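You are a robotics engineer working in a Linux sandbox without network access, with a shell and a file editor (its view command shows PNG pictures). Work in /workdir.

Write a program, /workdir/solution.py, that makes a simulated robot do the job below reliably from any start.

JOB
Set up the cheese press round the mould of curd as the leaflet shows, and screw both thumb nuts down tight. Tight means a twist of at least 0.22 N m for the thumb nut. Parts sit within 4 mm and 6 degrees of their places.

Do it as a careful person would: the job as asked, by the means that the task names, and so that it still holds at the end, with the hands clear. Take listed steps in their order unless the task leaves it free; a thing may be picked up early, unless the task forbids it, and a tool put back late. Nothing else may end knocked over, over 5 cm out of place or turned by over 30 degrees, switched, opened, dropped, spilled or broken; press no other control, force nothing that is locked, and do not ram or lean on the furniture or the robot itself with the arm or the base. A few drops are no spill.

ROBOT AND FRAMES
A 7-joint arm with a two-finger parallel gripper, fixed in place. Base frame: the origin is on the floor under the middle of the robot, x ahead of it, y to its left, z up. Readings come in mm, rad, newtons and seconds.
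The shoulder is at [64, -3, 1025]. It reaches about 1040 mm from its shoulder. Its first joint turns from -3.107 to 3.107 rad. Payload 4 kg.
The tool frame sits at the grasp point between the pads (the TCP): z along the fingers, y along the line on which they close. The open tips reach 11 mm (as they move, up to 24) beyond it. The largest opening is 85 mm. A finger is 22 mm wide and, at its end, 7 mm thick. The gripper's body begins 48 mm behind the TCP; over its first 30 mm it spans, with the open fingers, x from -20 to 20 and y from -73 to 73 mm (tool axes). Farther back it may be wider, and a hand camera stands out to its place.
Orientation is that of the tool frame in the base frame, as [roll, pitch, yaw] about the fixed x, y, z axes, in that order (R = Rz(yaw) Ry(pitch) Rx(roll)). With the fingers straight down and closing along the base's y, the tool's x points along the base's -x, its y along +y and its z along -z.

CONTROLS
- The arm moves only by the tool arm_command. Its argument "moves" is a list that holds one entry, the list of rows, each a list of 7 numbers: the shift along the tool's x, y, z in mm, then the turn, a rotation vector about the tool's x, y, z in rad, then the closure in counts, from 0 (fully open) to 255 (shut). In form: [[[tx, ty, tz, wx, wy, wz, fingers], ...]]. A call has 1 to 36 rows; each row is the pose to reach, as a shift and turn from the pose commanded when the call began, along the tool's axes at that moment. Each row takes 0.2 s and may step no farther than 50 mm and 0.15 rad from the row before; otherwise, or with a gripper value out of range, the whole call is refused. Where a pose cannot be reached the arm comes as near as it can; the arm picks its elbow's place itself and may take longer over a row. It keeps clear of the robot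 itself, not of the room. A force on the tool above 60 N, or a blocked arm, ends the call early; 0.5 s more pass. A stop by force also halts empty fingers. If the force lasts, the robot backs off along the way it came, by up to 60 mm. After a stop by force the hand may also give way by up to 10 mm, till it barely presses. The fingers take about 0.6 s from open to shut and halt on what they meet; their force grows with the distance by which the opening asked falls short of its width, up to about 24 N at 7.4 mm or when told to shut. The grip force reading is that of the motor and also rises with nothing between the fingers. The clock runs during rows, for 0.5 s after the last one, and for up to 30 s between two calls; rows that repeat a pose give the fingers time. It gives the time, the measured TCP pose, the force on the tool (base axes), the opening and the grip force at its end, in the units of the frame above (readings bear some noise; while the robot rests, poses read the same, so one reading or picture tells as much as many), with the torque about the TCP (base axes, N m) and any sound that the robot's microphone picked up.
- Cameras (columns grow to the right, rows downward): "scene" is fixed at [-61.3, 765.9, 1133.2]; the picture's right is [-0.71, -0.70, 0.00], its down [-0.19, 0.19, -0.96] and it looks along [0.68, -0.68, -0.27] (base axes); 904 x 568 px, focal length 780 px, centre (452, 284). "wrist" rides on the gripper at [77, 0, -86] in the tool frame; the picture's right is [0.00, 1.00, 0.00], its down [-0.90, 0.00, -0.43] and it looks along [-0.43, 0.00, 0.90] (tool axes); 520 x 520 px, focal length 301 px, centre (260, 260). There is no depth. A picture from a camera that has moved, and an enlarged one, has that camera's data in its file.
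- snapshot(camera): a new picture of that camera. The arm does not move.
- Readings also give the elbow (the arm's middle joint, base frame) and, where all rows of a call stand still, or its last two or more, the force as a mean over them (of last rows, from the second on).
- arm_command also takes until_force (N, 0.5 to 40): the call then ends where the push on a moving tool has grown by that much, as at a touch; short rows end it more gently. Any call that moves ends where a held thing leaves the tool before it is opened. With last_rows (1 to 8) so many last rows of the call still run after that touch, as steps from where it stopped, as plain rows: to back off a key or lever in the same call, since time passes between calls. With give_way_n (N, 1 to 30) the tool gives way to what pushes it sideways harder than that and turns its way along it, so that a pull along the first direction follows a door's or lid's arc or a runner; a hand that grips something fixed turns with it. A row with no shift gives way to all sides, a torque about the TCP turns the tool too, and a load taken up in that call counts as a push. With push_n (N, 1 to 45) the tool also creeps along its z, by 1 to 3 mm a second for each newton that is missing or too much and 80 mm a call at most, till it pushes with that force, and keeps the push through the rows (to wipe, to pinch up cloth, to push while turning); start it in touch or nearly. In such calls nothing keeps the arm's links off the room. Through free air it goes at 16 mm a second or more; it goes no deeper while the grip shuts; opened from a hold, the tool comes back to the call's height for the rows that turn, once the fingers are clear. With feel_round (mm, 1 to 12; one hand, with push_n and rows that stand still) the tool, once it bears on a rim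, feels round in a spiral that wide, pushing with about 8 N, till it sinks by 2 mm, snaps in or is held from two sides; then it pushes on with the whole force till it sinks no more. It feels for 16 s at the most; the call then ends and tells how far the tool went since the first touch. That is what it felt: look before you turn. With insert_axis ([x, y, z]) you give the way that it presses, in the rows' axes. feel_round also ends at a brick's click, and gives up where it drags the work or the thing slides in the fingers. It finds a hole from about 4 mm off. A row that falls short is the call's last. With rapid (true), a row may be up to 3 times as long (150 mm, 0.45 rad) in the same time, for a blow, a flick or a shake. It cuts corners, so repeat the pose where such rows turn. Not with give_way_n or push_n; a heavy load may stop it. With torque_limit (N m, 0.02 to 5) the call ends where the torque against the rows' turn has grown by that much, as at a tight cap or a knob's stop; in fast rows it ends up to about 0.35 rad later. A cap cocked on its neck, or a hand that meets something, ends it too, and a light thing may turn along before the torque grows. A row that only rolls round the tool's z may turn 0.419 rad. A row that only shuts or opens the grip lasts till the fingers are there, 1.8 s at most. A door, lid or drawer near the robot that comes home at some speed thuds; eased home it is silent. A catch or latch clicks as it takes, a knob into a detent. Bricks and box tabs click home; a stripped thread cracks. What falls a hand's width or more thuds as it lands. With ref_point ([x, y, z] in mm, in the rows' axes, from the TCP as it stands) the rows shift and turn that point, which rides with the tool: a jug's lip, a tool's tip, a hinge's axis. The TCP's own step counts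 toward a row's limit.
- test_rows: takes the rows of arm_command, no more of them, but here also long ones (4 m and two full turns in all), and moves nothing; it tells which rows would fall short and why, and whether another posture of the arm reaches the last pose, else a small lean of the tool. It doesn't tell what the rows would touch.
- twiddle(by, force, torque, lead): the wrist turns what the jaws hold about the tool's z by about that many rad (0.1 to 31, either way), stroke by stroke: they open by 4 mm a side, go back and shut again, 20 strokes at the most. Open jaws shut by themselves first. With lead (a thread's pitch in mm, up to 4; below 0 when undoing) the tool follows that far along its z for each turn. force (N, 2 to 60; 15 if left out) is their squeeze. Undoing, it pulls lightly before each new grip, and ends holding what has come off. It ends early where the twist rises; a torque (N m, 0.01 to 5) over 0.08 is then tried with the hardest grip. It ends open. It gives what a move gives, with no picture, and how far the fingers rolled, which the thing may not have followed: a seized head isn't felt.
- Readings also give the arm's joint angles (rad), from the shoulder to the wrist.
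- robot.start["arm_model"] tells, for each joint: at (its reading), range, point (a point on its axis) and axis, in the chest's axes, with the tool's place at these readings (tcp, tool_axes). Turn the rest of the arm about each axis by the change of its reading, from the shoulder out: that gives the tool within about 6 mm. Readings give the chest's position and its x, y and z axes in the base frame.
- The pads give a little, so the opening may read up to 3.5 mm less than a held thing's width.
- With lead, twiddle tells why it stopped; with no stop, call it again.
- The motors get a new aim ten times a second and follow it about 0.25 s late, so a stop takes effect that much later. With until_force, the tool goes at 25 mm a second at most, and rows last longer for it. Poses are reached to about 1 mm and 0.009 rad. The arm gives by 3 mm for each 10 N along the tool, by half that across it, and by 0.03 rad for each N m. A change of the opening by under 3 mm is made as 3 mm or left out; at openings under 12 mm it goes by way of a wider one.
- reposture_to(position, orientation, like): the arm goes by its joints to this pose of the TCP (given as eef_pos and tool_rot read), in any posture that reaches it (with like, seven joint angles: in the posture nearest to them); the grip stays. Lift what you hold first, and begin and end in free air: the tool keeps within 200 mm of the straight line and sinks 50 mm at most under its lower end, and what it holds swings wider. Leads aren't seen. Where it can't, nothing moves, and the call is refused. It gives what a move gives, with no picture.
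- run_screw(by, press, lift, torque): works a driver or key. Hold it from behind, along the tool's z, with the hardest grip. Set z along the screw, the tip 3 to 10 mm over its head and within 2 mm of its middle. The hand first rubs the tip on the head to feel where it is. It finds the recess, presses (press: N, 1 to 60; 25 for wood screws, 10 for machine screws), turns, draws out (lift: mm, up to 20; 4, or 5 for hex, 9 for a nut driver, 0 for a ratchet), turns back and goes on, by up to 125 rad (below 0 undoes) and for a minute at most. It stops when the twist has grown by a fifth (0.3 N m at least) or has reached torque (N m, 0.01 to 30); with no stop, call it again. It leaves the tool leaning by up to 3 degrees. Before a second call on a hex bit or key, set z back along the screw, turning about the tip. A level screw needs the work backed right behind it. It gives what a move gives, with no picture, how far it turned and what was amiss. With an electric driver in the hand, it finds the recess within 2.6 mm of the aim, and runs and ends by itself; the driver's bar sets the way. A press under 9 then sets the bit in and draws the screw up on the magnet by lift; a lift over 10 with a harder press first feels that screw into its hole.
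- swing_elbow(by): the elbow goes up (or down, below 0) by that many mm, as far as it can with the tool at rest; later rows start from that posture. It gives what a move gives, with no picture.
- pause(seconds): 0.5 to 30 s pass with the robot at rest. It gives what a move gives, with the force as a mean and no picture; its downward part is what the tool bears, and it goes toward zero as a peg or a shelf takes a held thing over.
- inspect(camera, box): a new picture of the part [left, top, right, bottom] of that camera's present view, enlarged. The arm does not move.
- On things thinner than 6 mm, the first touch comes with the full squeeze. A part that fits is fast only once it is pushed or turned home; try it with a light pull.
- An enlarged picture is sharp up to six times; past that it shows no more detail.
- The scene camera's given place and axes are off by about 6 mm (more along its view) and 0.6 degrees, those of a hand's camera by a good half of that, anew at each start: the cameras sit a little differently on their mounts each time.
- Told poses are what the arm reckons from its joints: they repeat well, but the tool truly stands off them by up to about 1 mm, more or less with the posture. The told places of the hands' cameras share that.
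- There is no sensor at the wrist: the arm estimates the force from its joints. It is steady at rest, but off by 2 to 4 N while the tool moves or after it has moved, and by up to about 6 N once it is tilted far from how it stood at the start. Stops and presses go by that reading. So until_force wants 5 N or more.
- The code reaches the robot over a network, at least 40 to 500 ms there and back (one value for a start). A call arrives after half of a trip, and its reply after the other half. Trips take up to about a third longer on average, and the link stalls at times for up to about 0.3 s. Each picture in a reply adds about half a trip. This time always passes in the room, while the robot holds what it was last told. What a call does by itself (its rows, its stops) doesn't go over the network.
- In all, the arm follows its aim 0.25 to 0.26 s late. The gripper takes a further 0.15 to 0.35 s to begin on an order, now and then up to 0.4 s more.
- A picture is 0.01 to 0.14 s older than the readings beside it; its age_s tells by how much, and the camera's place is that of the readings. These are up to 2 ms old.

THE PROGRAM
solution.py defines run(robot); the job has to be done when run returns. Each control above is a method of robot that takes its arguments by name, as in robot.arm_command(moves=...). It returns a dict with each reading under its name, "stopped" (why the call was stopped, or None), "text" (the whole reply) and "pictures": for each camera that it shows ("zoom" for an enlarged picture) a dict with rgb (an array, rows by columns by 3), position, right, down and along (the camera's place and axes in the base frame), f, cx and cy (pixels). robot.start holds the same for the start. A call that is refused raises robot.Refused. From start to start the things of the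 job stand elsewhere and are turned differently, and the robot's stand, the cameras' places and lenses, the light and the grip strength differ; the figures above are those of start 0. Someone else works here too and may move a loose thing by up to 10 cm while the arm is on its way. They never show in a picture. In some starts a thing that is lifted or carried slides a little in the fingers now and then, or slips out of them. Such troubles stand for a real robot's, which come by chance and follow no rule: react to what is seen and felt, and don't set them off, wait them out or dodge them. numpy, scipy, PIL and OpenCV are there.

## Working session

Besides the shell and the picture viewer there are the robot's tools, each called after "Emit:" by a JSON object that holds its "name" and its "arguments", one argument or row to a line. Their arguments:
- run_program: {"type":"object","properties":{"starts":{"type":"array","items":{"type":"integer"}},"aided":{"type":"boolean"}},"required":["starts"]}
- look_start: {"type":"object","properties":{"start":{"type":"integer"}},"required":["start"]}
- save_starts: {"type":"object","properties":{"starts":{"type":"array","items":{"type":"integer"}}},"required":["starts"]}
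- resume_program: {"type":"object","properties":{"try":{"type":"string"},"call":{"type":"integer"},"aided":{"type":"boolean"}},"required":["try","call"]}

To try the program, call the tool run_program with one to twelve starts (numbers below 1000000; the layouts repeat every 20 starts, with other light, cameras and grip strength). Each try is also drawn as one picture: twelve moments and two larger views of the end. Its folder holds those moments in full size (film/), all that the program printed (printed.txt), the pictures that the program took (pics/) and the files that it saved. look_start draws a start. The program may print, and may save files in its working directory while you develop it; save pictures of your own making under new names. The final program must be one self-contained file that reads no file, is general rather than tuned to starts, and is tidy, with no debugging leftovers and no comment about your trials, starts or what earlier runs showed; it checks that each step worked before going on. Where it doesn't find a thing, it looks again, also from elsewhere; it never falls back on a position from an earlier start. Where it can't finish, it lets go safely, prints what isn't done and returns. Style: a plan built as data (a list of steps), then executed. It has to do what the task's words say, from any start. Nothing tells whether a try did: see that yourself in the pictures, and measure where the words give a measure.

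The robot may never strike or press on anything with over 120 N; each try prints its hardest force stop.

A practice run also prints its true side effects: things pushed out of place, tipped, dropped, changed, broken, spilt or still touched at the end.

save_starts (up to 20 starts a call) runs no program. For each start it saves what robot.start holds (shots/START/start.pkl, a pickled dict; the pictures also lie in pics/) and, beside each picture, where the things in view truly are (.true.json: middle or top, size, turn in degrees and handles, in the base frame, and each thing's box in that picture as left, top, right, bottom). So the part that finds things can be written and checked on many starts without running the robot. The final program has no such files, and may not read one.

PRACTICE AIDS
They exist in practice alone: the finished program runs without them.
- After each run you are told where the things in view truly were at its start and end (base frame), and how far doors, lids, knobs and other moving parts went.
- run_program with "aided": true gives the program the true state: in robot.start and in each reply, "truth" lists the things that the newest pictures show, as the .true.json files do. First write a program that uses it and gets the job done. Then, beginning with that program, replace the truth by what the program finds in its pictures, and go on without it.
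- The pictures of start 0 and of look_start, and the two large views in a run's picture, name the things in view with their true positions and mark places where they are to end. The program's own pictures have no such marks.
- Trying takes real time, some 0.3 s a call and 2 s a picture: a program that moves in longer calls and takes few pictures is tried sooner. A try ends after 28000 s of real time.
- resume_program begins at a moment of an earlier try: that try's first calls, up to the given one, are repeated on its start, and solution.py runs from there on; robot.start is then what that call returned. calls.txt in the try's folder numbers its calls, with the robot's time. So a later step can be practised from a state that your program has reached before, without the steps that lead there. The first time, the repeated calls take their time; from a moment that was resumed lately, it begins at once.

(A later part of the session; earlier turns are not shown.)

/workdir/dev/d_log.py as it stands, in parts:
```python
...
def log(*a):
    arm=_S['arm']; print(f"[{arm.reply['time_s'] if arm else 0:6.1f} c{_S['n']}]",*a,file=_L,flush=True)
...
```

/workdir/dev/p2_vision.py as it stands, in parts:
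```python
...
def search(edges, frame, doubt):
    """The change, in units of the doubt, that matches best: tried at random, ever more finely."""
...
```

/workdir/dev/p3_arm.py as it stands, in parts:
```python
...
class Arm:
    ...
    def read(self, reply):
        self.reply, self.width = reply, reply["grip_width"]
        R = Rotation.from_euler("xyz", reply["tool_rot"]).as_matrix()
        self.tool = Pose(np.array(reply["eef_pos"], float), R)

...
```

View /workdir/runs/015_start0/film.png

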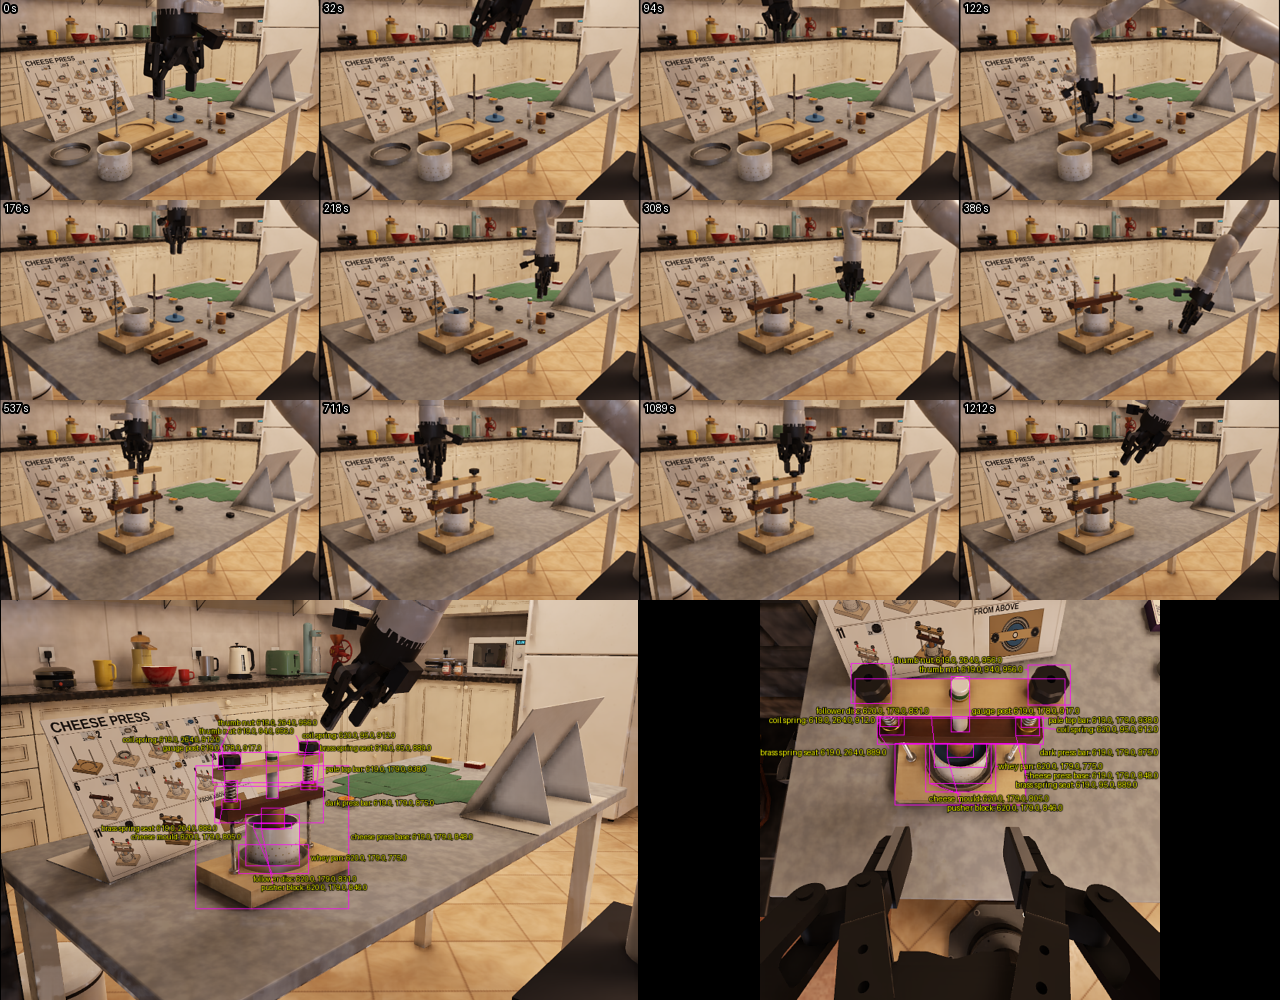

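```bash
cd /workdir/runs; cut -c1-190 015_start0/log.txt
```

```text
[   9.7 c5]    reposture_to [-1.276, 0.323, -0.171, 1.429, -0.363, 1.22, 1.213] []
[  22.6 c18]    reposture_to [1.129, 0.065, 0.138, 1.745, 0.4, 1.121, -1.136] []
[  47.3 c40]    reposture_to [-0.087, 0.548, 0.335, 1.087, 0.253, 1.386, -1.265] []
[  67.0 c52] survey 13 clutter 1384 missing []
[  67.0 c52] == pan
[  67.0 c52]   grip lean 0.0 roll -0.8 at [657.1 408.3]
[ 100.2 c56]   fit#0 confirm pan moved [-0.4 -0.3  0.0] deg [0.0 0.0 0.0] 0.77/0.72/0.46 err[ 0.7 -0.0  0.0] tilt0
[ 105.2 c59]   fit#1 confirm pan moved [ 0.1 -0.5  0.0] deg [0.0 0.0 0.0] 0.78/0.72/0.31 err[ 0.8 -0.5  0.0] tilt0
[ 117.0 c66]   fit#2 measure_hold pan moved [-0.6  1.2  2.3] deg [-1.3  0.9  0.0] 0.73/0.35/0.31 err[ 0.2 -0.2 -0.7] tilt2
[ 117.0 c66]   fit#3 measure_goal base moved [0.1 0.2 0.0] deg [0.0 0.0 0.0] 0.87/0.34/0.13 0.00/0.00/0.00 err[ 0.5 -0.3] tilt0
[ 117.0 c66]   fit#4 measure_goal base moved [-0.0  0.1  0.0] deg [0.0 0.0 0.0] 0.87/0.34/0.13 err[ 0.5 -0.2] tilt0
[ 122.2 c68]   IN dz -1.0 aim -4.0 xy [ 0.6 -0.2] F [-0.5, -1.2, 6.0] w 4.4
[ 131.8 c74]   fit#5 follow_press base moved [-0.1  0.4  0.0] deg [0.0 0.0 0.1] 0.89/0.45/0.16 err[0.4 0.2] tilt0
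[ 131.8 c74]   fit#6 put pan moved [ 1.9  0.1 -1.9] deg [ 1.1 -1.0 -0.0] 0.86/0.71/0.50 err[ 1.3  0.4 -1.9] tilt0
[ 131.8 c74] == mould
[ 131.8 c74]   grip lean 0.0 roll -0.1 at [484.9 372.0]
[ 140.6 c78]   fit#7 confirm mould moved [ 0.4 -0.3  0.0] deg [0.0 0.0 0.0] 0.83/0.51/0.45 err[0.3 0.7 0.0] tilt0
[ 145.6 c81]   fit#8 confirm mould moved [-0.2 -0.4  0.0] deg [0.0 0.0 0.0] 0.80/0.39/0.35 err[0.1 0.3 0.0] tilt0
[ 156.4 c88]   fit#9 measure_hold mould moved [ 1.0  1.4 -0.0] deg [-0.6  0.0 -0.0] 0.76/0.39/0.32 err[1.1 0.4 0.8] tilt1
[ 156.4 c88]   fit#10 measure_goal base moved [ 0.8 -0.5  0.0] deg [0.0 0.0 0.0] 0.77/0.23/0.03 0.00/0.00/0.00 err[ 1.2 -0.3] tilt0
[ 156.4 c88]   fit#11 measure_goal pan moved [ 0.1 -0.0  0.0] deg [0.0 0.0 0.0] 0.69/0.50/0.19 err[ 0.3 -0.2 -0.0] tilt0
[ 158.0 c90]   stop stopped in row 14: the force on the tool changed by as much as was ask [661.6, 167.2, 847.1] F [-0.1, -0.5, -0.5] w 5.2
[ 161.5 c90]   IN dz 0.5 aim 0.4 xy [ 0.4 -0.0] F [-0.1, -0.5, -0.5] w 5.2
[ 170.0 c95]   fit#12 follow_press base moved [-0.8  0.5  0.0] deg [ 0.0  0.0 -0.1] 0.86/0.44/0.15 err[0.4 0.2] tilt0
[ 170.0 c95]   fit#13 put mould moved [0.1 0.0 2.0] deg [-0.4  0.8 -0.0] 0.77/0.54/0.46 err[-0.4  0.2  2.0] tilt0
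[ 170.0 c95] == follower
[ 170.0 c95]   grip lean 0.0 roll 0.1 at [654.0 -60.4]
[ 177.1 c99]   fit#14 confirm follower moved [0.1 0.6 0.0] deg [0.0 0.0 0.0] 0.76/0.68/0.37 err[ 1.1 -0.9  0.0] tilt0
[ 182.0 c102]   fit#15 confirm follower moved [-0.1  0.0  0.0] deg [0.0 0.0 0.0] 0.79/0.64/0.27 err[ 1.0 -0.9  0.0] tilt0
[ 193.1 c110]   fit#16 measure_hold follower moved [-0.2  0.9  0.8] deg [-0.0 -0.5 -0.0] 0.78/0.57/0.26 err[ 0.2 -0.6 -0.7] tilt0
[ 193.1 c110]   fit#17 measure_goal base moved [ 0.5 -0.9  0.0] deg [0.0 0.0 0.0] 0.73/0.34/0.08 0.62/0.55/0.17 err[ 0.9 -0.6] tilt0
[ 193.1 c110]   fit#18 measure_goal mould moved [ 0.9 -0.1  0.0] deg [0.0 0.0 0.0] 0.78/0.49/0.22 err[ 0.8 -0.7 -0.0] tilt0
[ 201.5 c113]   IN dz -0.6 aim -4.0 xy [ 0.6 -0.2] F [-0.1, -1.0, 6.3] w 17.0
[ 208.7 c119]   fit#19 follow_press base moved [-0.4  0.7  0.0] deg [ 0.0  0.0 -0.1] 0.85/0.43/0.15 err[0.5 0.1] tilt0
[ 208.7 c119]   fit#20 put follower moved [0.2 0.2 2.2] deg [-0.7 -0.0 -0.0] 0.78/0.68/0.31 err[-0.3  0.3  2.2] tilt0
[ 208.7 c119] == block
[ 208.7 c119]   grip lean 0.0 roll 0.6 at [ 495.8 -158.0]
[ 217.3 c123]   fit#21 confirm block moved [-0.0  0.2  0.0] deg [0.0 0.0 0.0] 0.80/0.28/0.49 err[ 0.7 -0.8  0.0] tilt0
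[ 222.2 c126]   fit#22 confirm block moved [ 0.1 -0.0  0.0] deg [0.0 0.0 0.0] 0.91/0.29/0.42 err[ 0.8 -0.8  0.0] tilt0
[ 234.4 c133]   fit#23 measure_hold block moved [ 0.6  0.5 -0.5] deg [-0.1  0.1 -0.0] 0.81/0.44/0.38 err[ 1.2 -0.1  1.1] tilt0
[ 234.4 c133]   fit#24 measure_goal base moved [ 1.1 -0.7  0.0] deg [0.0 0.0 0.0] 0.60/0.23/0.04 0.23/0.42/0.04 err[ 1.6 -0.6] tilt0
[ 234.4 c133]   fit#25 measure_goal follower moved [-0.1  0.5  0.0] deg [0.0 0.0 0.0] 0.81/0.59/0.26 err[ 0.4 -0.1 -0.0] tilt0
[ 236.0 c135]   stop stopped in row 17: the force on the tool changed by as much as was ask [620.2, 178.8, 872.0] F [0.6, -0.8, 2.5] w 40.0
[ 240.0 c135]   IN dz 0.7 aim 0.8 xy [ 0.1 -0.3] F [0.6, -0.8, 2.5] w 40.0
[ 246.3 c140]   fit#26 follow_press base moved [-1.1  0.8  0.0] deg [0.0 0.0 0.0] 0.86/0.45/0.15 err[0.5 0.2] tilt0
[ 246.3 c140]   fit#27 put block moved [-0.3 -0.6  2.8] deg [0.3 0.2 0.0] 0.88/0.34/0.47 err[-0.9 -0.1  2.8] tilt0
[ 246.3 c140] == dark bar
[ 246.3 c140]   grip lean 0.1 roll 1.1 at [438.0 156.1]
[ 253.9 c144]   fit#28 confirm dark bar moved [0.3 0.1 0.0] deg [0.0 0.0 0.0] 0.87/0.55/0.36 err[0.3 0.2 0.0] tilt0
[ 258.9 c147]   fit#29 confirm dark bar moved [-0.4  0.4  0.0] deg [0.0 0.0 0.0] 0.80/0.48/0.26 err[-0.1  0.6  0.0] tilt0
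[ 267.9 c153]   fit#30 measure_hold dark bar moved [-0.4 -0.5  0.0] deg [ 0.1 -0.7 -0.0] 0.70/0.50/0.24 err[-0.2  0.7  0.3] tilt0
[ 267.9 c153]   fit#31 measure_goal base moved [ 0.7 -0.6  0.0] deg [0.0 0.0 0.4] 0.77/0.38/0.03 0.00/0.00/0.00 err[ 1.2 -0.4] tilt0
[ 267.9 c154]   fit#32 measure_goal rod moved [-0.4  0.2  0.0] deg [0.0 0.0 0.0] 0.00/0.00/0.00 0.54/0.46/0.22 
[ 270.2 c156]   fit#33 measure_hold dark bar moved [0.2 0.1 0.4] deg [-0.0  0.1  0.0] 0.74/0.50/0.25 err[-0.0  0.5  0.1] tilt1
[ 270.2 c156]   fit#34 measure_goal base moved [-0.5 -0.3  0.0] deg [ 0.0  0.0 -0.3] 0.85/0.36/0.03 0.00/0.00/0.00 err[ 0.7 -0.6] tilt0
[ 270.2 c157]   fit#35 measure_goal rod moved [-0.3  0.3  0.0] deg [0.0 0.0 0.0] 0.00/0.00/0.00 0.42/0.18/0.01 
[ 274.7 c160]   fit#36 measure_hold dark bar moved [-0.1 -0.3 -0.5] deg [ 0.0 -0.5 -0.0] 0.75/0.57/0.25 err[ 0.3 -0.0  0.8] tilt1
[ 282.5 c162]   IN dz 0.5 aim -3.5 xy [-0.1 -0.4] F [-0.5, -0.2, 6.5] w 34.0
[ 292.3 c168]   fit#37 follow_press base moved [-0.4  0.7  0.0] deg [ 0.0  0.0 -0.1] 0.86/0.40/0.14 err[0.3 0.1] tilt0
[ 292.3 c168]   fit#38 put dark bar moved [ 1.9 -0.6 -1.5] deg [-0.3 -0.5  0.0] 0.79/0.74/0.46 err[ 1.0 -0.2 -1.5] tilt0
[ 292.3 c168] == post
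[ 292.3 c168]   grip lean 0.0 roll 0.1 at [ 573.7 -190.1]
[ 300.0 c172]   fit#39 confirm post moved [-0.2 -0.2  0.0] deg [0.0 0.0 0.0] 0.73/0.67/0.53 err[ 0.5 -1.3  0.5] tilt0
[ 305.0 c175]   fit#40 confirm post moved [0.1 0.2 0.0] deg [0.0 0.0 0.0] 0.76/0.60/0.53 err[ 0.6 -1.2  0.5] tilt0
[ 315.6 c182]   fit#41 measure_hold post moved [ 0.1  0.3 -0.9] deg [0.5 0.2 0.1] 0.63/0.34/0.48 err[ 0.5 -0.1  0.6] tilt1
[ 315.6 c182]   fit#42 measure_goal base moved [ 1.1 -0.5  0.0] deg [0.0 0.0 0.0] 0.84/0.31/0.08 0.22/0.44/0.14 err[ 1.4 -0.5] tilt0
[ 315.6 c182]   fit#43 measure_goal dark bar moved [ 0.2 -0.7  0.0] deg [0.0 0.0 0.0] 0.79/0.58/0.38 err[ 0.4 -0.8 -0.0] tilt0
[ 317.2 c184]   stop stopped in row 15: the force on the tool changed by as much as was ask [619.7, 178.7, 961.4] F [-0.8, -1.0, 2.6] w 18.1
[ 321.1 c184]   IN dz 0.7 aim 0.8 xy [-0.4  0.2] F [-0.8, -1.0, 2.6] w 18.1
[ 327.3 c189]   fit#44 follow_press base moved [-0.9  0.8  0.0] deg [0.0 0.0 0.0] 0.85/0.44/0.14 err[0.5 0.3] tilt0
[ 327.3 c189]   fit#45 put post moved [-0.5 -0.1  1.5] deg [-0.1 -0.0  0.0] 0.70/0.50/0.51 err[-0.0 -0.1  2.0] tilt0
[ 327.3 c189] == seat 1
[ 327.3 c189]   grip lean 0.42 roll -1.7 at [ 558.8 -102.1]
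[ 337.8 c194]   fit#46 confirm seat moved [-0.0 -0.1  0.0] deg [0.0 0.0 0.0] 0.85/0.50/0.55 err[ 0.7 -1.2  0.0] tilt0
[ 342.9 c197]   fit#47 confirm seat moved [-0.2  0.3  0.0] deg [0.0 0.0 0.0] 0.83/0.36/0.53 err[ 0.5 -0.9  0.0] tilt0
[ 354.5 c204]   fit#48 measure_hold seat moved [-1.2 -0.3 -0.4] deg [-0.0  0.1  0.0] 0.78/0.46/0.52 err[ 0.9 -0.3  0.4] tilt0
[ 354.5 c204]   fit#49 measure_goal base moved [ 1.0 -0.8  0.0] deg [0.0 0.0 0.0] 0.75/0.30/0.02 0.59/0.72/0.23 err[ 1.5 -0.5] tilt0
[ 354.5 c204]   fit#50 measure_goal rod moved [-1.2  0.6  0.0] deg [0.0 0.0 0.0] 0.82/0.68/0.27 
[ 365.4 c208]   IN dz 1.5 aim 1.2 xy [0.0 0.5] F [-0.7, -1.3, -0.4] w 28.1
[ 373.4 c213]   fit#51 follow_press base moved [-1.7  0.6  0.0] deg [0.0 0.0 0.3] 0.84/0.40/0.15 err[-0.2  0.1] tilt0
[ 373.4 c213]   fit#52 put seat moved [-0.2 -0.4 -1.1] deg [ 1.4 -0.5 -0.0] 0.69/0.58/0.45 err[-1.0  0.3  1.9] tilt3
[ 373.4 c213] == seat 2
[ 373.4 c213]   grip lean 0.42 roll 1.0 at [437.6 -73.2]
[ 380.7 c217]   fit#53 confirm seat moved [-0.1 -0.0  0.0] deg [0.0 0.0 0.0] 0.84/0.55/0.55 err[ 0.5 -1.2  0.0] tilt0
[ 385.6 c220]   fit#54 confirm seat moved [0.1 0.6 0.0] deg [0.0 0.0 0.0] 0.86/0.52/0.52 err[ 0.5 -0.7  0.0] tilt0
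[ 396.8 c227]   fit#55 measure_hold seat moved [0.5 0.6 0.4] deg [ 0.0  0.2 -0.0] 0.83/0.34/0.52 err[ 0.8  0.1 -0.1] tilt1
[ 396.8 c227]   fit#56 measure_goal base moved [ 1.7 -0.3  0.0] deg [0.0 0.0 0.0] 0.58/0.16/0.01 0.00/0.00/0.00 err[ 1.4 -0.2] tilt0
[ 396.8 c227]   fit#57 measure_goal rod moved [-0.4 -0.3  0.0] deg [0.0 0.0 0.0] 0.55/0.59/0.09 
[ 407.8 c231]   IN dz 0.2 aim 0.9 xy [ 0.3 -0.2] F [-1.4, -0.9, 0.8] w 27.4
[ 413.6 c236]    reposture_to [1.101, 0.003, 0.414, 2.122, 0.73, 0.611, -1.206] []
[ 418.1 c237]   fit#58 follow_press base moved [-1.2  0.6  0.0] deg [ 0.0  0.0 -0.3] 0.85/0.45/0.14 err[0.3 0.5] tilt0
[ 418.1 c237]   fit#59 put seat moved [-0.0  0.4  1.7] deg [-0.5 -0.1  0.0] 0.73/0.51/0.46 err[-0.4  0.6  1.7] tilt0
[ 418.1 c237] == spring 1
[ 418.1 c237]   grip lean 0.0 roll -0.3 at [726.2  25.4]
[ 425.3 c241]   fit#60 confirm spring moved [-1.3  0.2  0.0] deg [0.0 0.0 0.0] 0.66/0.82/0.46 err[-0.1 -0.4  0.0] tilt0
[ 430.2 c244]   fit#61 confirm spring moved [0.3 0.0 0.0] deg [0.0 0.0 0.0] 0.68/0.78/0.40 err[ 0.2 -0.4  0.0] tilt0
[ 437.7 c250]   fit#62 measure_hold spring moved [-1.8  0.3  2.6] deg [0.2 0.1 0.0] 0.66/0.59/0.37 err[-1.4 -1.7 -3.1] tilt0
[ 437.7 c250]   fit#63 measure_goal base moved [ 1.3 -0.6  0.0] deg [0.0 0.0 0.0] 0.66/0.14/0.00 0.56/0.52/0.22 err[ 1.6 -0.2] tilt0
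[ 437.7 c250]   fit#64 measure_goal rod moved [-0.9 -0.1  0.0] deg [0.0 0.0 0.0] 0.65/0.55/0.25 
[ 439.6 c252]   stop stopped in row 13: the force on the tool changed by as much as was ask [621.0, 95.0, 994.4] F [-0.5, -0.1, 2.0] w 18.9
[ 443.1 c252]   BLOCKED
[ 446.2 c256]   fit#65 measure_hold spring moved [ 0.1 -0.1 -0.7] deg [-0.0  0.4  0.0] 0.65/0.60/0.36 err[-0.3 -1.5 -2.7] tilt0
[ 446.2 c256]   fit#66 measure_goal base moved [0.0 0.0 0.0] deg [0.0 0.0 0.0] 0.68/0.13/0.00 0.52/0.50/0.22 err[ 1.6 -0.1] tilt0
[ 446.2 c256]   fit#67 measure_goal rod moved [-0.9 -0.1  0.0] deg [0.0 0.0 0.0] 0.64/0.53/0.25 
[ 455.7 c259]   IN dz 1.1 aim 1.2 xy [-0.2 -0.1] F [-0.8, -0.5, 2.3] w 18.9
[ 463.7 c264]   fit#68 follow_press base moved [-1.1  0.5  0.0] deg [ 0.0  0.0 -0.1] 0.85/0.45/0.14 err[0.5 0.3] tilt0
[ 463.7 c264]   fit#69 put spring moved [1.5 1.5 2.8] deg [-0.4 -2.3 -0.0] 0.63/0.70/0.36 err[0.2 0.7 2.8] tilt0
[ 463.7 c264] == spring 2
[ 463.7 c264]   grip lean 0.0 roll -0.1 at [487.7 -73.4]
[ 469.6 c268]   fit#70 confirm spring moved [-0.0 -0.2  0.0] deg [0.0 0.0 0.0] 0.60/0.84/0.46 err[ 0.7 -0.5  0.0] tilt0
[ 474.7 c271]   fit#71 confirm spring moved [-0.3 -0.1  0.0] deg [0.0 0.0 0.0] 0.67/0.79/0.41 err[ 0.4 -0.7  0.0] tilt0
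[ 484.2 c277]   fit#72 measure_hold spring moved [ 0.7  0.2 -0.6] deg [-0.2 -1.0  0.0] 0.61/0.55/0.33 err[0.5 0.5 1.3] tilt0
[ 484.2 c277]   fit#73 measure_goal base moved [ 0.9 -0.2  0.0] deg [0.0 0.0 0.0] 0.83/0.02/0.02 0.00/0.00/0.00 err[1.4 0.1] tilt0
[ 484.2 c277]   fit#74 measure_goal rod moved [-0.7 -0.2  0.0] deg [0.0 0.0 0.0] 0.61/0.55/0.24 
[ 494.1 c280]   IN dz 1.6 aim 1.3 xy [0.5 0.0] F [-0.2, -1.7, 1.6] w 17.8
[ 502.1 c285]   fit#75 follow_press base moved [-1.2  0.0  0.0] deg [0.0 0.0 0.1] 0.84/0.43/0.14 err[0.2 0.1] tilt0
[ 502.1 c285]   fit#76 put spring moved [ 0.5 -0.5  2.2] deg [-0.3 -0.4  0.0] 0.58/0.66/0.35 err[-1.1 -0.5  2.2] tilt0
[ 502.1 c285] == pale bar
[ 502.1 c285]   grip lean 0.0 roll 1.3 at [507.6 128.7]
[ 510.1 c289]   fit#77 confirm pale bar moved [-0.0  0.3  0.0] deg [0.0 0.0 0.0] 0.92/0.73/0.33 err[ 0.6 -0.0  0.0] tilt0
[ 515.2 c292]   fit#78 confirm pale bar moved [-0.2 -0.1  0.0] deg [0.0 0.0 0.0] 0.88/0.41/0.25 err[ 0.4 -0.2  0.0] tilt0
[ 523.1 c298]   fit#79 measure_hold pale bar moved [ 0.4 -0.5  0.3] deg [-0.1 -0.4 -0.0] 0.77/0.23/0.25 err[ 0.7  0.7 -0.5] tilt0
[ 523.1 c298]   fit#80 measure_goal base moved [ 0.4 -0.1  0.0] deg [ 0.0  0.0 -0.1] 0.80/0.34/0.02 0.00/0.00/0.00 err[ 0.6 -0.0] tilt0
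[ 523.1 c299]   fit#81 measure_goal rod moved [-0.8 -0.2  0.0] deg [0.0 0.0 0.0] 0.00/0.00/0.00 0.47/0.38/0.16 
[ 525.5 c301]   fit#82 measure_hold pale bar moved [ 0.1  1.0 -0.0] deg [-0.1  0.2  0.0] 0.73/0.23/0.24 err[0.5 0.4 0.3] tilt1
[ 525.5 c301]   fit#83 measure_goal base moved [0.5 0.3 0.0] deg [ 0.0  0.0 -0.3] 0.80/0.40/0.03 0.00/0.00/0.00 err[1.1 0.3] tilt0
[ 525.5 c302]   fit#84 measure_goal rod moved [-1.4 -0.6  0.0] deg [0.0 0.0 0.0] 0.00/0.00/0.00 0.59/0.53/0.07 
[ 530.1 c305]   fit#85 measure_hold pale bar moved [-0.1 -1.0  0.3] deg [ 0.0 -2.4  0.0] 0.76/0.21/0.24 err[-0.1 -0.6 -0.3] tilt3
[ 530.1 c305]   BLOCKED
[ 533.9 c309]   fit#86 measure_hold pale bar moved [ 0.2 -0.0 -0.2] deg [-0.1 -0.3  0.0] 0.76/0.22/0.24 err[-0.3  0.6 -0.0] tilt0
[ 533.9 c309]   fit#87 measure_goal base moved [-0.2 -0.3  0.0] deg [0.0 0.0 0.3] 0.82/0.39/0.02 0.00/0.00/0.00 err[ 0.9 -0.0] tilt0
[ 533.9 c310]   fit#88 measure_goal rod moved [-1.1 -0.3  0.0] deg [0.0 0.0 0.0] 0.00/0.00/0.00 0.49/0.40/0.13 
[ 536.9 c312]   fit#89 measure_hold pale bar moved [ 0.2 -0.1 -1.1] deg [ 0.0 -1.4  0.1] 0.73/0.23/0.24 err[ 0.1 -0.0  0.6] tilt1
[ 536.9 c312]   fit#90 measure_goal base moved [-0.4  0.4 -0.0] deg [0.0 0.0 0.1] 0.82/0.42/0.03 0.00/0.00/0.00 err[0.5 0.4] tilt0
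[ 536.9 c313]   fit#91 measure_goal rod moved [0.2 0.8 0.0] deg [0.0 0.0 0.0] 0.00/0.00/0.00 0.43/0.20/0.04 
[ 539.1 c315]   stop stopped in row 11: the force on the tool changed by as much as was ask [620.7, 178.2, 986.1] F [0.2, -0.2, 2.3] w 34.0
[ 541.8 c315]   BLOCKED
[ 543.7 c318]   fit#92 measure_hold pale bar moved [0.1 0.2 0.3] deg [ 0.0  1.2 -0.1] 0.70/0.24/0.24 err[-0.1  0.6  0.4] tilt2
[ 543.7 c318]   fit#93 measure_goal base moved [ 0.0 -0.7  0.0] deg [0.0 0.0 0.0] 0.83/0.38/0.03 0.00/0.00/0.00 err[ 0.5 -0.3] tilt0
[ 543.7 c319]   fit#94 measure_goal rod moved [-0.3  0.2  0.0] deg [0.0 0.0 0.0] 0.00/0.00/0.00 0.43/0.17/0.01 
[ 548.5 c322]   fit#95 measure_hold pale bar moved [-0.3 -0.1  0.4] deg [-0.0  0.3 -0.0] 0.70/0.22/0.24 err[0.6 0.6 0.0] tilt0
[ 552.7 c323]   IN dz -0.2 aim -4.4 xy [ 0.4 -0.3] F [-1.5, -0.8, 7.3] w 34.0
[ 561.3 c329]   fit#96 follow_press base moved [-0.1  0.6  0.0] deg [0.0 0.0 0.1] 0.81/0.48/0.14 err[0.4 0.3] tilt0
[ 561.3 c329]   fit#97 put pale bar moved [ 1.6 -0.5 -0.8] deg [ 0.4 -0.4 -0.0] 0.75/0.60/0.44 err[ 1.8  0.0 -0.8] tilt0
[ 561.3 c329] == nut 1
[ 561.3 c329]   grip lean 0.0 roll -0.0 at [ 722.0 -165.9]
[ 569.0 c333]   fit#98 confirm nut moved [-0.5 -0.1  0.0] deg [0.0 0.0 0.0] 0.83/0.51/0.58 err[ 0.5 -1.0  0.0] tilt0
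[ 573.8 c336]   fit#99 confirm nut moved [0.2 0.0 0.0] deg [0.0 0.0 0.0] 0.69/0.59/0.55 err[ 0.7 -1.0  0.0] tilt0
[ 583.2 c342]   fit#100 measure_hold nut moved [ 1.2  1.0 -2.3] deg [-0.1  0.9 -0.1] 0.67/0.70/0.51 err[ 1.2 -0.3  0.7] tilt0
[ 583.2 c342]   fit#101 measure_goal base moved [ 0.5 -0.5  0.0] deg [0.0 0.0 0.0] 0.00/0.00/0.00 0.48/0.41/0.07 err[ 0.9 -0.1] tilt0
[ 583.2 c342]   fit#102 measure_goal rod moved [-0.2 -0.7  0.0] deg [0.0 0.0 0.0] 0.54/0.46/0.07 
[ 585.0 c344]   stop stopped in row 12: the force on the tool changed by as much as was ask [619.7, 93.7, 984.5] F [0.0, 0.1, 2.2] w 34.8
[ 588.0 c344]   IN dz 2.0 aim 2.0 xy [ 0.7 -0.5] F [0.0, 0.1, 2.2] w 34.8
[ 594.5 c349]   fit#103 follow_press base moved [-0.4  0.4  0.0] deg [0.0 0.0 0.2] 0.78/0.49/0.14 err[0.5 0.3] tilt0
[ 594.5 c349]   fit#104 put nut moved [ 0.1 -0.0  0.9] deg [-0.6  1.4 -0.0] 0.75/0.70/0.54 err[ 0.9 -0.4 -0.1] tilt0
[ 594.5 c349] == nut 2
[ 594.5 c349]   grip lean 0.0 roll -0.0 at [ 502.3 -242.7]
[ 601.3 c353]   fit#105 confirm nut moved [0.2 0.1 0.0] deg [0.0 0.0 0.0] 0.82/0.47/0.58 err[ 0.4 -0.6  0.0] tilt0
[ 607.0 c356]   fit#106 confirm nut moved [-0.0 -0.3  0.0] deg [0.0 0.0 0.0] 0.73/0.62/0.55 err[ 0.4 -0.9  0.0] tilt0
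[ 618.9 c363]   fit#107 measure_hold nut moved [-0.0  0.4 -0.2] deg [-0.1  1.2  0.0] 0.68/0.40/0.52 err[1.1 0.2 1.0] tilt0
[ 618.9 c363]   fit#108 measure_goal base moved [ 1.1 -0.7  0.0] deg [0.0 0.0 0.0] 0.67/0.08/0.02 0.00/0.00/0.00 err[ 1.6 -0.4] tilt0
[ 618.9 c363]   fit#109 measure_goal rod moved [-0.7 -0.0  0.0] deg [0.0 0.0 0.0] 0.40/0.40/0.07 
[ 620.6 c365]   stop stopped in row 13: the force on the tool changed by as much as was ask [620.1, 264.3, 984.9] F [-0.2, 0.0, 2.3] w 35.1
[ 624.1 c365]   IN dz 0.8 aim 0.9 xy [0.3 0.1] F [-0.2, 0.0, 2.3] w 35.1
[ 631.3 c370]    reposture_to [1.525, -0.01, 0.843, 2.121, 0.723, 0.618, -1.187] []
[ 634.0 c371]   fit#110 follow_press base moved [-0.9  0.5  0.0] deg [ 0.0  0.0 -0.2] 0.77/0.46/0.14 err[0.7 0.1] tilt0
[ 634.0 c371]   fit#111 put nut moved [ 0.3 -0.6  1.7] deg [-0.1  0.7 -0.0] 0.77/0.72/0.53 err[ 0.2 -0.5  0.7] tilt0
[ 634.0 c371] == tightening of the nuts
[ 635.1 c373]    reposture_to [1.527, -0.01, 0.838, 2.121, 0.724, 0.625, -1.194] []
[ 637.6 c374]   fit#112 follow_press base moved [-0.5  0.1  0.0] deg [0.0 0.0 0.0] 0.78/0.45/0.14 err[0.2 0.2] tilt0
[ 637.6 c374]   fit#113 nut_heights nut moved [0.0 0.0 1.2] deg [0.0 0.0 0.0] 0.73/0.72/0.53 err[ 0.2 -0.5  0.2] tilt0
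[ 637.6 c374]   fit#114 nut_heights nut moved [0.0 0.0 1.8] deg [0.0 0.0 0.0] 0.71/0.72/0.53 err[-0.7  0.2  0.8] tilt0
[ 637.6 c374]   heights {'nut 1': 954.2, 'nut 2': 954.8}
[ 643.2 c378]   fit#115 turn_nut nut moved [ 1.5 -0.5  0.0] deg [0.0 0.0 0.0] 0.82/0.53/0.57 err[ 0.7 -0.3  0.8] tilt0
[ 646.3 c381] twiddle {'by': 31.0, 'lead': 1.25, 'torque': 0.35} 15.708 6 None [619.2, 263.8, 983.7] [1.2, -1.2, -0.6] -2.922
[ 719.4 c386]   fit#116 follow_press base moved [ 0.2 -0.1  0.0] deg [ 0.0  0.0 -0.0] 0.78/0.49/0.14 err[0.4 0.1] tilt0
[ 719.4 c386]   fit#117 nut_heights nut moved [ 0.0  0.0 -0.1] deg [0.0 0.0 0.0] 0.73/0.69/0.53 err[ 0.4 -0.6  0.1] tilt0
[ 719.4 c386]   fit#118 nut_heights nut moved [ 0.0  0.0 -4.4] deg [0.0 0.0 0.0] 0.75/0.72/0.53 err[ 1.0 -0.4 -0.6] tilt0
[ 719.4 c386]   heights {'nut 1': 954.1, 'nut 2': 950.4}
[ 724.2 c390]   fit#119 turn_nut nut moved [0.3 0.0 0.0] deg [0.0 0.0 0.0] 0.80/0.56/0.57 err[ 0.7 -0.6  0.1] tilt0
[ 727.3 c393] twiddle {'by': 30.651785205593473, 'lead': 1.25, 'torque': 0.35} 15.708 6 None [620.4, 93.6, 983.5] [-1.1, -0.6, -0.6] -2.84
[ 800.5 c398]   fit#120 follow_press base moved [-0.4 -0.1  0.0] deg [0.0 0.0 0.1] 0.82/0.46/0.14 err[-0.1 -0.1] tilt0
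[ 800.5 c398]   fit#121 nut_heights nut moved [ 0.0  0.0 -3.7] deg [0.0 0.0 0.0] 0.74/0.73/0.55 err[ 0.4 -0.7 -0.6] tilt0
[ 800.5 c398]   fit#122 nut_heights nut moved [0.0 0.0 0.1] deg [0.0 0.0 0.0] 0.77/0.72/0.54 err[ 0.4 -0.6 -0.5] tilt0
[ 800.5 c398]   heights {'nut 1': 950.4, 'nut 2': 950.5}
[ 806.4 c402]   fit#123 turn_nut nut moved [-0.2 -0.0  0.0] deg [0.0 0.0 0.0] 0.79/0.61/0.56 err[ 0.2 -0.6 -0.5] tilt0
[ 809.5 c405] twiddle {'by': 12.477968106832465, 'lead': 1.25, 'torque': 0.35} 12.479 6 None [619.2, 263.9, 978.7] [1.1, 0.3, 0.9] 0.07
[ 876.3 c409]   fit#124 follow_press base moved [0.9 0.3 0.0] deg [ 0.0  0.0 -0.0] 0.78/0.51/0.14 err[0.9 0.2] tilt0
[ 876.3 c409]   fit#125 nut_heights nut moved [0.0 0.0 0.4] deg [0.0 0.0 0.0] 0.73/0.67/0.55 err[ 1.2 -0.4 -0.2] tilt0
[ 876.3 c409]   fit#126 nut_heights nut moved [ 0.0  0.0 -2.1] deg [0.0 0.0 0.0] 0.71/0.71/0.53 err[ 1.2 -0.3  0.4] tilt0
[ 876.3 c409]   heights {'nut 1': 950.8, 'nut 2': 948.4}
[ 881.0 c413]   fit#127 turn_nut nut moved [-0.5 -0.1  0.0] deg [0.0 0.0 0.0] 0.79/0.58/0.56 err[ 0.7 -0.5 -0.2] tilt0
[ 884.1 c416] twiddle {'by': 14.177823529182438, 'lead': 1.25, 'torque': 0.35} 14.172 6 None [620.3, 93.5, 978.5] [-0.6, -0.9, 0.9] -1.475
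[ 954.5 c420]   fit#128 follow_press base moved [-0.3 -0.0 -0.0] deg [ 0.0  0.0 -0.1] 0.79/0.49/0.14 err[0.6 0.2] tilt0
[ 954.5 c420]   fit#129 nut_heights nut moved [ 0.0  0.0 -2.4] deg [0.0 0.0 0.0] 0.70/0.68/0.55 err[ 0.3 -0.6  0.5] tilt0
[ 954.5 c420]   fit#130 nut_heights nut moved [0.0 0.0 0.1] deg [0.0 0.0 0.0] 0.74/0.71/0.53 err[ 1.0 -0.4  0.4] tilt0
[ 954.5 c420]   heights {'nut 1': 948.5, 'nut 2': 948.4}
[ 959.2 c424]   fit#131 turn_nut nut moved [ 0.6 -0.0  0.0] deg [0.0 0.0 0.0] 0.79/0.54/0.57 err[ 0.9 -0.6  0.5] tilt0
[ 962.4 c427] twiddle {'by': 3.5794708846834915, 'lead': 1.25, 'torque': 0.35} 3.578 3 None [620.1, 93.7, 979.1] [-0.4, -0.3, -0.4] -0.368
[ 987.3 c431]   fit#132 follow_press base moved [ 0.1 -0.0  0.0] deg [0.0 0.0 0.1] 0.80/0.47/0.14 err[0.6 0.1] tilt0
[ 987.3 c431]   fit#133 nut_heights nut moved [ 0.0  0.0 -1.5] deg [0.0 0.0 0.0] 0.72/0.72/0.55 err[ 1.2 -0.6 -0.1] tilt0
[ 987.3 c431]   fit#134 nut_heights nut moved [0.0 0.0 0.0] deg [0.0 0.0 0.0] 0.74/0.72/0.53 err[ 0.8 -0.4  0.5] tilt0
[ 987.3 c431]   heights {'nut 1': 946.9, 'nut 2': 948.5}
[ 993.1 c435]   fit#135 turn_nut nut moved [-0.3  0.2  0.0] deg [0.0 0.0 0.0] 0.79/0.58/0.56 err[ 0.5 -0.3  0.5] tilt0
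[ 996.3 c438] twiddle {'by': 8.545132017764237, 'lead': 1.25, 'torque': 0.35} 8.552 4 None [619.5, 263.7, 978.5] [0.2, 0.1, 1.1] -2.098
[1039.0 c442]   fit#136 follow_press base moved [0.2 0.1 0.0] deg [ 0.0  0.0 -0.3] 0.77/0.49/0.14 err[0.8 0.2] tilt0
[1039.0 c442]   fit#137 nut_heights nut moved [0.0 0.0 0.2] deg [0.0 0.0 0.0] 0.71/0.71/0.55 err[ 0.9 -0.5  0.2] tilt0
[1039.0 c442]   fit#138 nut_heights nut moved [ 0.0  0.0 -1.8] deg [0.0 0.0 0.0] 0.73/0.71/0.53 err[ 1.1 -0.1 -0.4] tilt0
[1039.0 c442]   heights {'nut 1': 947.2, 'nut 2': 946.6}
[1043.7 c446]   fit#139 turn_nut nut moved [ 0.0 -0.3  0.0] deg [0.0 0.0 0.0] 0.81/0.59/0.56 err[ 0.9 -0.8  0.2] tilt0
[1046.8 c449] twiddle {'by': 6.261106932683582, 'lead': 1.25, 'torque': 0.35} 5.707 6 the twist at the wrist rose to the torque asked for [619.9, 93.7, 977.6] [0.1, -1.6, -0.4] -1.414
[1095.7 c453]   fit#140 follow_press base moved [ 0.3 -0.3  0.0] deg [0.0 0.0 0.0] 0.75/0.49/0.14 err[ 1.1 -0.0] tilt0
[1095.7 c453]   fit#141 nut_heights nut moved [ 0.0  0.0 -1.4] deg [0.0 0.0 0.0] 0.73/0.70/0.55 err[ 1.2 -1.0 -0.2] tilt0
[1095.7 c453]   fit#142 nut_heights nut moved [ 0.0  0.0 -0.1] deg [0.0 0.0 0.0] 0.72/0.71/0.53 err[ 1.3 -0.4 -0.4] tilt0
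[1095.7 c453]   heights {'nut 1': 945.8, 'nut 2': 946.6}
[1102.4 c457]   fit#143 turn_nut nut moved [-0.7 -0.1  0.0] deg [0.0 0.0 0.0] 0.78/0.58/0.56 err[ 0.6 -0.6 -0.4] tilt0
[1105.5 c460] twiddle {'by': 7.370621212884553, 'lead': 1.25, 'torque': 0.35} 3.089 4 the twist at the wrist rose to the torque asked for [620.2, 264.0, 977.7] [-0.5, -0.6, 0.5] 0.002
[1137.4 c464]   fit#144 follow_press base moved [0.2 0.3 0.0] deg [ 0.0  0.0 -0.0] 0.77/0.48/0.14 err[1.3 0.3] tilt0
[1137.4 c464]   fit#145 nut_heights nut moved [ 0.0  0.0 -0.3] deg [0.0 0.0 0.0] 0.76/0.68/0.55 err[ 1.5 -0.7 -0.5] tilt0
[1137.4 c464]   fit#146 nut_heights nut moved [ 0.0  0.0 -0.1] deg [0.0 0.0 0.0] 0.75/0.72/0.53 err[ 0.9 -0.3  0.4] tilt0
[1137.4 c464]   heights {'nut 1': 945.5, 'nut 2': 946.4}
[1141.9 c468]   fit#147 turn_nut nut moved [-1.0 -0.1  0.0] deg [0.0 0.0 0.0] 0.78/0.56/0.56 err[ 0.4 -0.8 -0.5] tilt0
[1145.0 c471] twiddle {'by': 3.518583772020568, 'lead': 1.25, 'torque': 0.35} 3.159 5 the twist at the wrist rose to the torque asked for [620.9, 93.6, 977.9] [0.0, -0.4, 0.5] -0.031
[1185.0 c475]   fit#148 follow_press base moved [-0.5 -0.1  0.0] deg [0.0 0.0 0.3] 0.76/0.46/0.14 err[0.8 0.2] tilt0
[1185.0 c475]   fit#149 nut_heights nut moved [0.0 0.0 0.8] deg [0.0 0.0 0.0] 0.69/0.73/0.55 err[ 0.4 -0.9  0.3] tilt0
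[1185.0 c475]   fit#150 nut_heights nut moved [0.0 0.0 1.0] deg [0.0 0.0 0.0] 0.72/0.72/0.53 err[-0.2 -0.4  1.4] tilt0
[1185.0 c475]   heights {'nut 1': 946.3, 'nut 2': 947.4}
[1191.0 c479]   fit#151 turn_nut nut moved [ 1.5 -0.0  0.0] deg [0.0 0.0 0.0] 0.78/0.58/0.56 err[ 1.3 -0.4  1.4] tilt0
[1194.0 c482] twiddle {'by': 8.545132017764237, 'lead': 1.25, 'torque': 0.35} 0.209 2 the twist at the wrist rose to the torque asked for [620.1, 263.7, 978.5] [0.6, -1.0, 0.9] -0.354
[1212.1 c486]   fit#152 follow_press base moved [-0.1  0.3  0.0] deg [ 0.0  0.0 -0.3] 0.80/0.45/0.14 err[0.7 0.5] tilt0
[1212.1 c486] real 2142
```

```bash
cd /workdir/dev && cat > sm.py <<'E'
#!/usr/bin/env python3
"""compact summary of runs: sm.py 015 [starts]"""
import sys,glob,re
run=sys.argv[1]
dirs=sorted(glob.glob(f'/workdir/runs/{run}_start*'),key=lambda d:int(d.split('start')[1]))
if len(sys.argv)>2: dirs=[d for d in dirs if d.split('start')[1] in sys.argv[2:]]
for d in dirs:
    try: L=open(d+'/log.txt').read().split('\n')
    except FileNotFoundError: print(d,'no log'); continue
    out=[];step='';tw=[];rep=0;blocked={}
    for l in L:
        m=re.match(r'\[ *([\d.]+) c(\d+)\] *(.*)',l)
        if not m:
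            if l.strip(): out.append('    '+l[:160])
            continue
        t,c,s=m.groups()
        if s.startswith('=='): step=s[3:]
        elif s.startswith('BLOCKED'): blocked[step]=blocked.get(step,0)+1
        elif s.startswith('reposture_to') and s.endswith('[]'): rep+=1
        elif s.startswith('twiddle'):
            x=re.search(r'\} ([-\d.]+) \S+ (.*?) \[',s); tw.append(f"{float(x[1]):.1f}"+('T' if 'rose to' in x[2] else '' if x[2]=='None' else '?'))
        elif s.startswith('stop') and 'as much as' in s: pass
        elif s.startswith('fit#'):
            x=re.search(r'(fit#\d+) (\w+) (.*) moved \[(.*?)\] deg \[(.*?)\] ([\d.]+)/([\d.]+)',s)
            mv=[abs(float(v)) for v in x[4].split()]; dg=[abs(float(v)) for v in x[5].split()]
            if x[2]=='measure_hold' and (max(mv)>3.5 or max(dg)>3.5) or x[2]=='confirm' and (max(mv)>2.5 or float(x[6])<.5) or x[2]=='put' and (float(x[6])<.5 or max(mv)>4.5 or max(dg)>4.5) or x[2]=='follow_press' and max(mv)>2.5:
                out.append(f'  c{c} {step}: {s[:120]}')
        elif s.startswith(('IN dz','grip lean','heights','survey 13 ')): pass
        elif s.startswith('real'): out.append(f'  end {t}s c{c} {s}')
        else: out.append(f'  c{c} {step}: {s[:150]}')
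    print(d.split('/')[-1],'blocked',blocked,'repost',rep,'tw',' '.join(tw)); print('\n'.join(out))
E
python3 sm.py 015
```

```text
015_start0 blocked {'spring 1': 1, 'pale bar': 2} repost 6 tw 15.7 15.7 12.5 14.2 3.6 8.6 5.7T 3.1T 3.2T 0.2T
  end 1212.1s c486 real 2142
015_start1 blocked {} repost 4 tw 15.4 15.5 15.3 14.9 4.5 8.6 3.1T 1.7T 0.1T
  c60 pan: set down at [656.0 494.9 740.0]
  c71 pan: fit#2 confirm pan moved [-1.8 -8.2  0.0] deg [0.0 0.0 0.0] 0.80/0.74/0.47 err[ 1.2 -0.3  0.0] tilt0
  c95 mould: fit#10 confirm mould moved [-2.0 -2.3  0.0] deg [0.0 0.0 0.0] 0.00/0.12/0.34 err[26.3 62.1  0.0] tilt0
  c95 mould: TROUBLE pick the mould is not where it was seen
  c119 mould: survey 12 clutter 1472 missing []
  c133 mould: fit#13 measure_hold mould moved [ 1.5 -1.3  7.3] deg [ 1.4 -0.4 -0.0] 0.80/0.49/0.35 err[ 0.7  0.0 -0.3] tilt1
  c257 seat 1: fit#56 put seat moved [-0.3  0.6 -5.5] deg [ 2.5 -0.2 -0.0] 0.69/0.63/0.37 err[ 0.3 -0.2 -0.5] tilt4
  end 1230.5s c495 real 2015
015_start3 blocked {} repost 2 tw 15.5 15.4 14.0 9.0 9.2 6.9 4.9 3.1T 3.3T 0.0T
  c242 spring 1: fit#61 confirm spring moved [ 1.6 -3.6  0.0] deg [0.0 0.0 0.0] 0.05/0.90/0.41 err[-36.5  77.1   0.0] tilt0
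  c242 spring 1: TROUBLE pick the spring is not where it was seen
  c265 spring 1: survey 5 clutter 1397 missing []
  c279 spring 1: fit#64 measure_hold spring moved [0.2 0.1 1.3] deg [-0.1  4.4  0.0] 0.63/0.69/0.34 err[ 0.3  0.7 -1.4] tilt0
  c301 spring 2: fit#71 measure_hold spring moved [-3.9 -0.6  3.7] deg [0.0 2.0 0.1] 0.67/0.61/0.35 err[-3.3 -0.7 -5.4] tilt0
  end 1231.0s c493 real 2150
015_start6 blocked {'pale bar': 1} repost 1 tw 15.4 15.4 14.8 15.4 8.6 4.5 2.9T 3.0T 0.1T
  c64 pan: fit#2 measure_hold pan moved [-0.8 -0.8  3.8] deg [ 3.7  0.0 -0.0] 0.79/0.68/0.34 err[ 1.3 -0.6  0.0] tilt4
  c237 spring 1: fit#60 confirm spring moved [-0.7 -0.3  0.0] deg [0.0 0.0 0.0] 0.47/0.83/0.47 err[ 0.7 -0.7  0.0] tilt0
  end 1101.6s c457 real 1924
015_start14 blocked {'nut 2': 1} repost 10 tw 15.4 15.4 15.2 15.4 4.3 5.9 3.5T 3.0T 0.0T
  c62 pan: set down at [700.8 429.0 740.0]
  c156 dark bar: TROUBLE put the dark bar cannot be reached
  c180 dark bar: survey 9 clutter 1261 missing []
  c258 seat 2: TROUBLE pick the fingers missed the seat
  c290 seat 2: survey 6 clutter 1261 missing []
  c418 nut 2: TROUBLE insert the nut 2 is stuck
  c418 nut 2: set down at [486.5 -33.3 740.0]
  c448 nut 2: survey 1 clutter 1261 missing []
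  end 1326.0s c572 real 2150
```

```bash
cd /workdir/runs; grep -E "c(25[0-9]|41[0-9]|40[5-9])\]" 015_start14/log.txt | cut -c1-200; grep -n "grip lean" 015_start14/log.txt | cut -c1-100; python3 - <<'E'
import glob,re,numpy as np
for d in sorted(glob.glob('015_start*')):
    J=np.array([eval(re.findall(r'\[.*?\]',l)[1]) for l in open(d+'/joints.txt')]); print(d,J.min(0),J.max(0))
E
```

```text
[ 443.9 c253]   fit#55 confirm seat moved [-0.7  0.3  0.0] deg [0.0 0.0 0.0] 0.87/0.56/0.54 err[0.3 0.8 0.0] tilt0
[ 449.0 c256]   fit#56 confirm seat moved [-0.1 -0.1  0.0] deg [0.0 0.0 0.0] 0.87/0.38/0.52 err[0.2 0.6 0.0] tilt0
[ 451.6 c258] TROUBLE pick the fingers missed the seat
[ 701.3 c406]   fit#96 confirm nut moved [-0.5 -0.4  0.0] deg [0.0 0.0 0.0] 0.78/0.61/0.58 err[-0.6  0.5  0.0] tilt0
[ 706.3 c409]   fit#97 confirm nut moved [0.1 0.2 0.0] deg [0.0 0.0 0.0] 0.71/0.65/0.56 err[-0.5  0.7  0.0] tilt0
[ 716.4 c415]   fit#98 measure_hold nut moved [ 1.1  0.2 -2.0] deg [ 0.0 -1.6  0.0] 0.65/0.68/0.53 err[0.0 0.7 0.7] tilt0
[ 716.4 c415]   fit#99 measure_goal base moved [-0.1 -0.2  0.0] deg [0.0 0.0 0.0] 0.69/0.38/0.02 0.00/0.00/0.00 err[0.3 0.8] tilt0
[ 716.4 c415]   fit#100 measure_goal rod moved [-0.2 -0.2  0.0] deg [0.0 0.0 0.0] 0.53/0.39/0.13 
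[ 718.3 c417]   stop stopped in row 13: the force on the tool changed by as much as was ask [715.5, 271.8, 987.1] F [0.2, 0.3, -1.5] w 34.7
[ 721.8 c417]   BLOCKED
[ 721.8 c418]   stop stopped in row 4: the force on the tool changed by as much as was aske [715.5, 271.8, 987.0] F [0.5, -0.2, -1.5] w 34.7
[ 723.2 c418] TROUBLE insert the nut 2 is stuck
[ 723.2 c418]   set down at [486.5 -33.3 740.0]
6:[  68.4 c52]   grip lean 0.2 roll -0.5 at [720.8 449.0]
10:[ 117.9 c67]   grip lean -0.1 roll 2.1 at [700.8 429.0]
21:[ 156.4 c89]   grip lean 0.0 roll 0.1 at [570.3 377.5]
32:[ 198.0 c110]   grip lean 0.1 roll -0.5 at [767.4 -23.5]
43:[ 240.4 c134]   grip lean 0.1 roll -0.0 at [ 729.8 -168.6]
58:[ 310.3 c180]   grip lean 0.2 roll 1.0 at [462.6 360.7]
73:[ 369.1 c207]   grip lean 0.2 roll -0.0 at [628.6  23.2]
84:[ 400.1 c227]   grip lean 0.42 roll -1.0 at [514.7 212.7]
94:[ 436.9 c249]   grip lean 0.42 roll -0.8 at [ 672.0 -148.5]
103:[ 496.8 c290]   grip lean 0.42 roll 0.8 at [ 704.6 -157.7]
113:[ 546.1 c312]   grip lean 0.2 roll -0.3 at [680.2  13.8]
123:[ 581.2 c333]   grip lean 0.3 roll -1.0 at [567.1  -4.2]
133:[ 619.3 c355]   grip lean 0.42 roll 1.3 at [571.6 164.7]
147:[ 660.3 c382]   grip lean 0.1 roll -0.1 at [577.1 -73.2]
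158:[ 693.7 c402]   grip lean 0.3 roll -1.2 at [486.9 -33.1]
173:[ 770.9 c448]   grip lean 0.3 roll -1.2 at [487.0 -33.1]
015_start0 [-1.475 -1.115 -0.824  0.283 -1.044  0.166 -2.95 ] [3.067 1.182 2.384 2.274 1.23  1.916 2.108]
015_start1 [-0.805 -0.295 -1.257  0.147 -0.604  0.314 -2.784] [1.475 1.262 0.747 2.124 0.766 1.957 1.895]
015_start14 [-1.63  -0.333 -1.159  0.049 -0.831  0.4   -2.758] [1.257 1.279 1.087 2.042 0.728 1.944 2.002]
015_start3 [-1.018 -0.342 -0.88   0.258 -0.557  0.386 -2.786] [1.206 1.199 1.007 2.145 0.717 1.951 1.751]
015_start6 [-0.997 -0.298 -1.14   0.265 -0.962  0.375 -2.756] [1.134 1.285 1.143 2.079 0.614 1.97  2.279]
```

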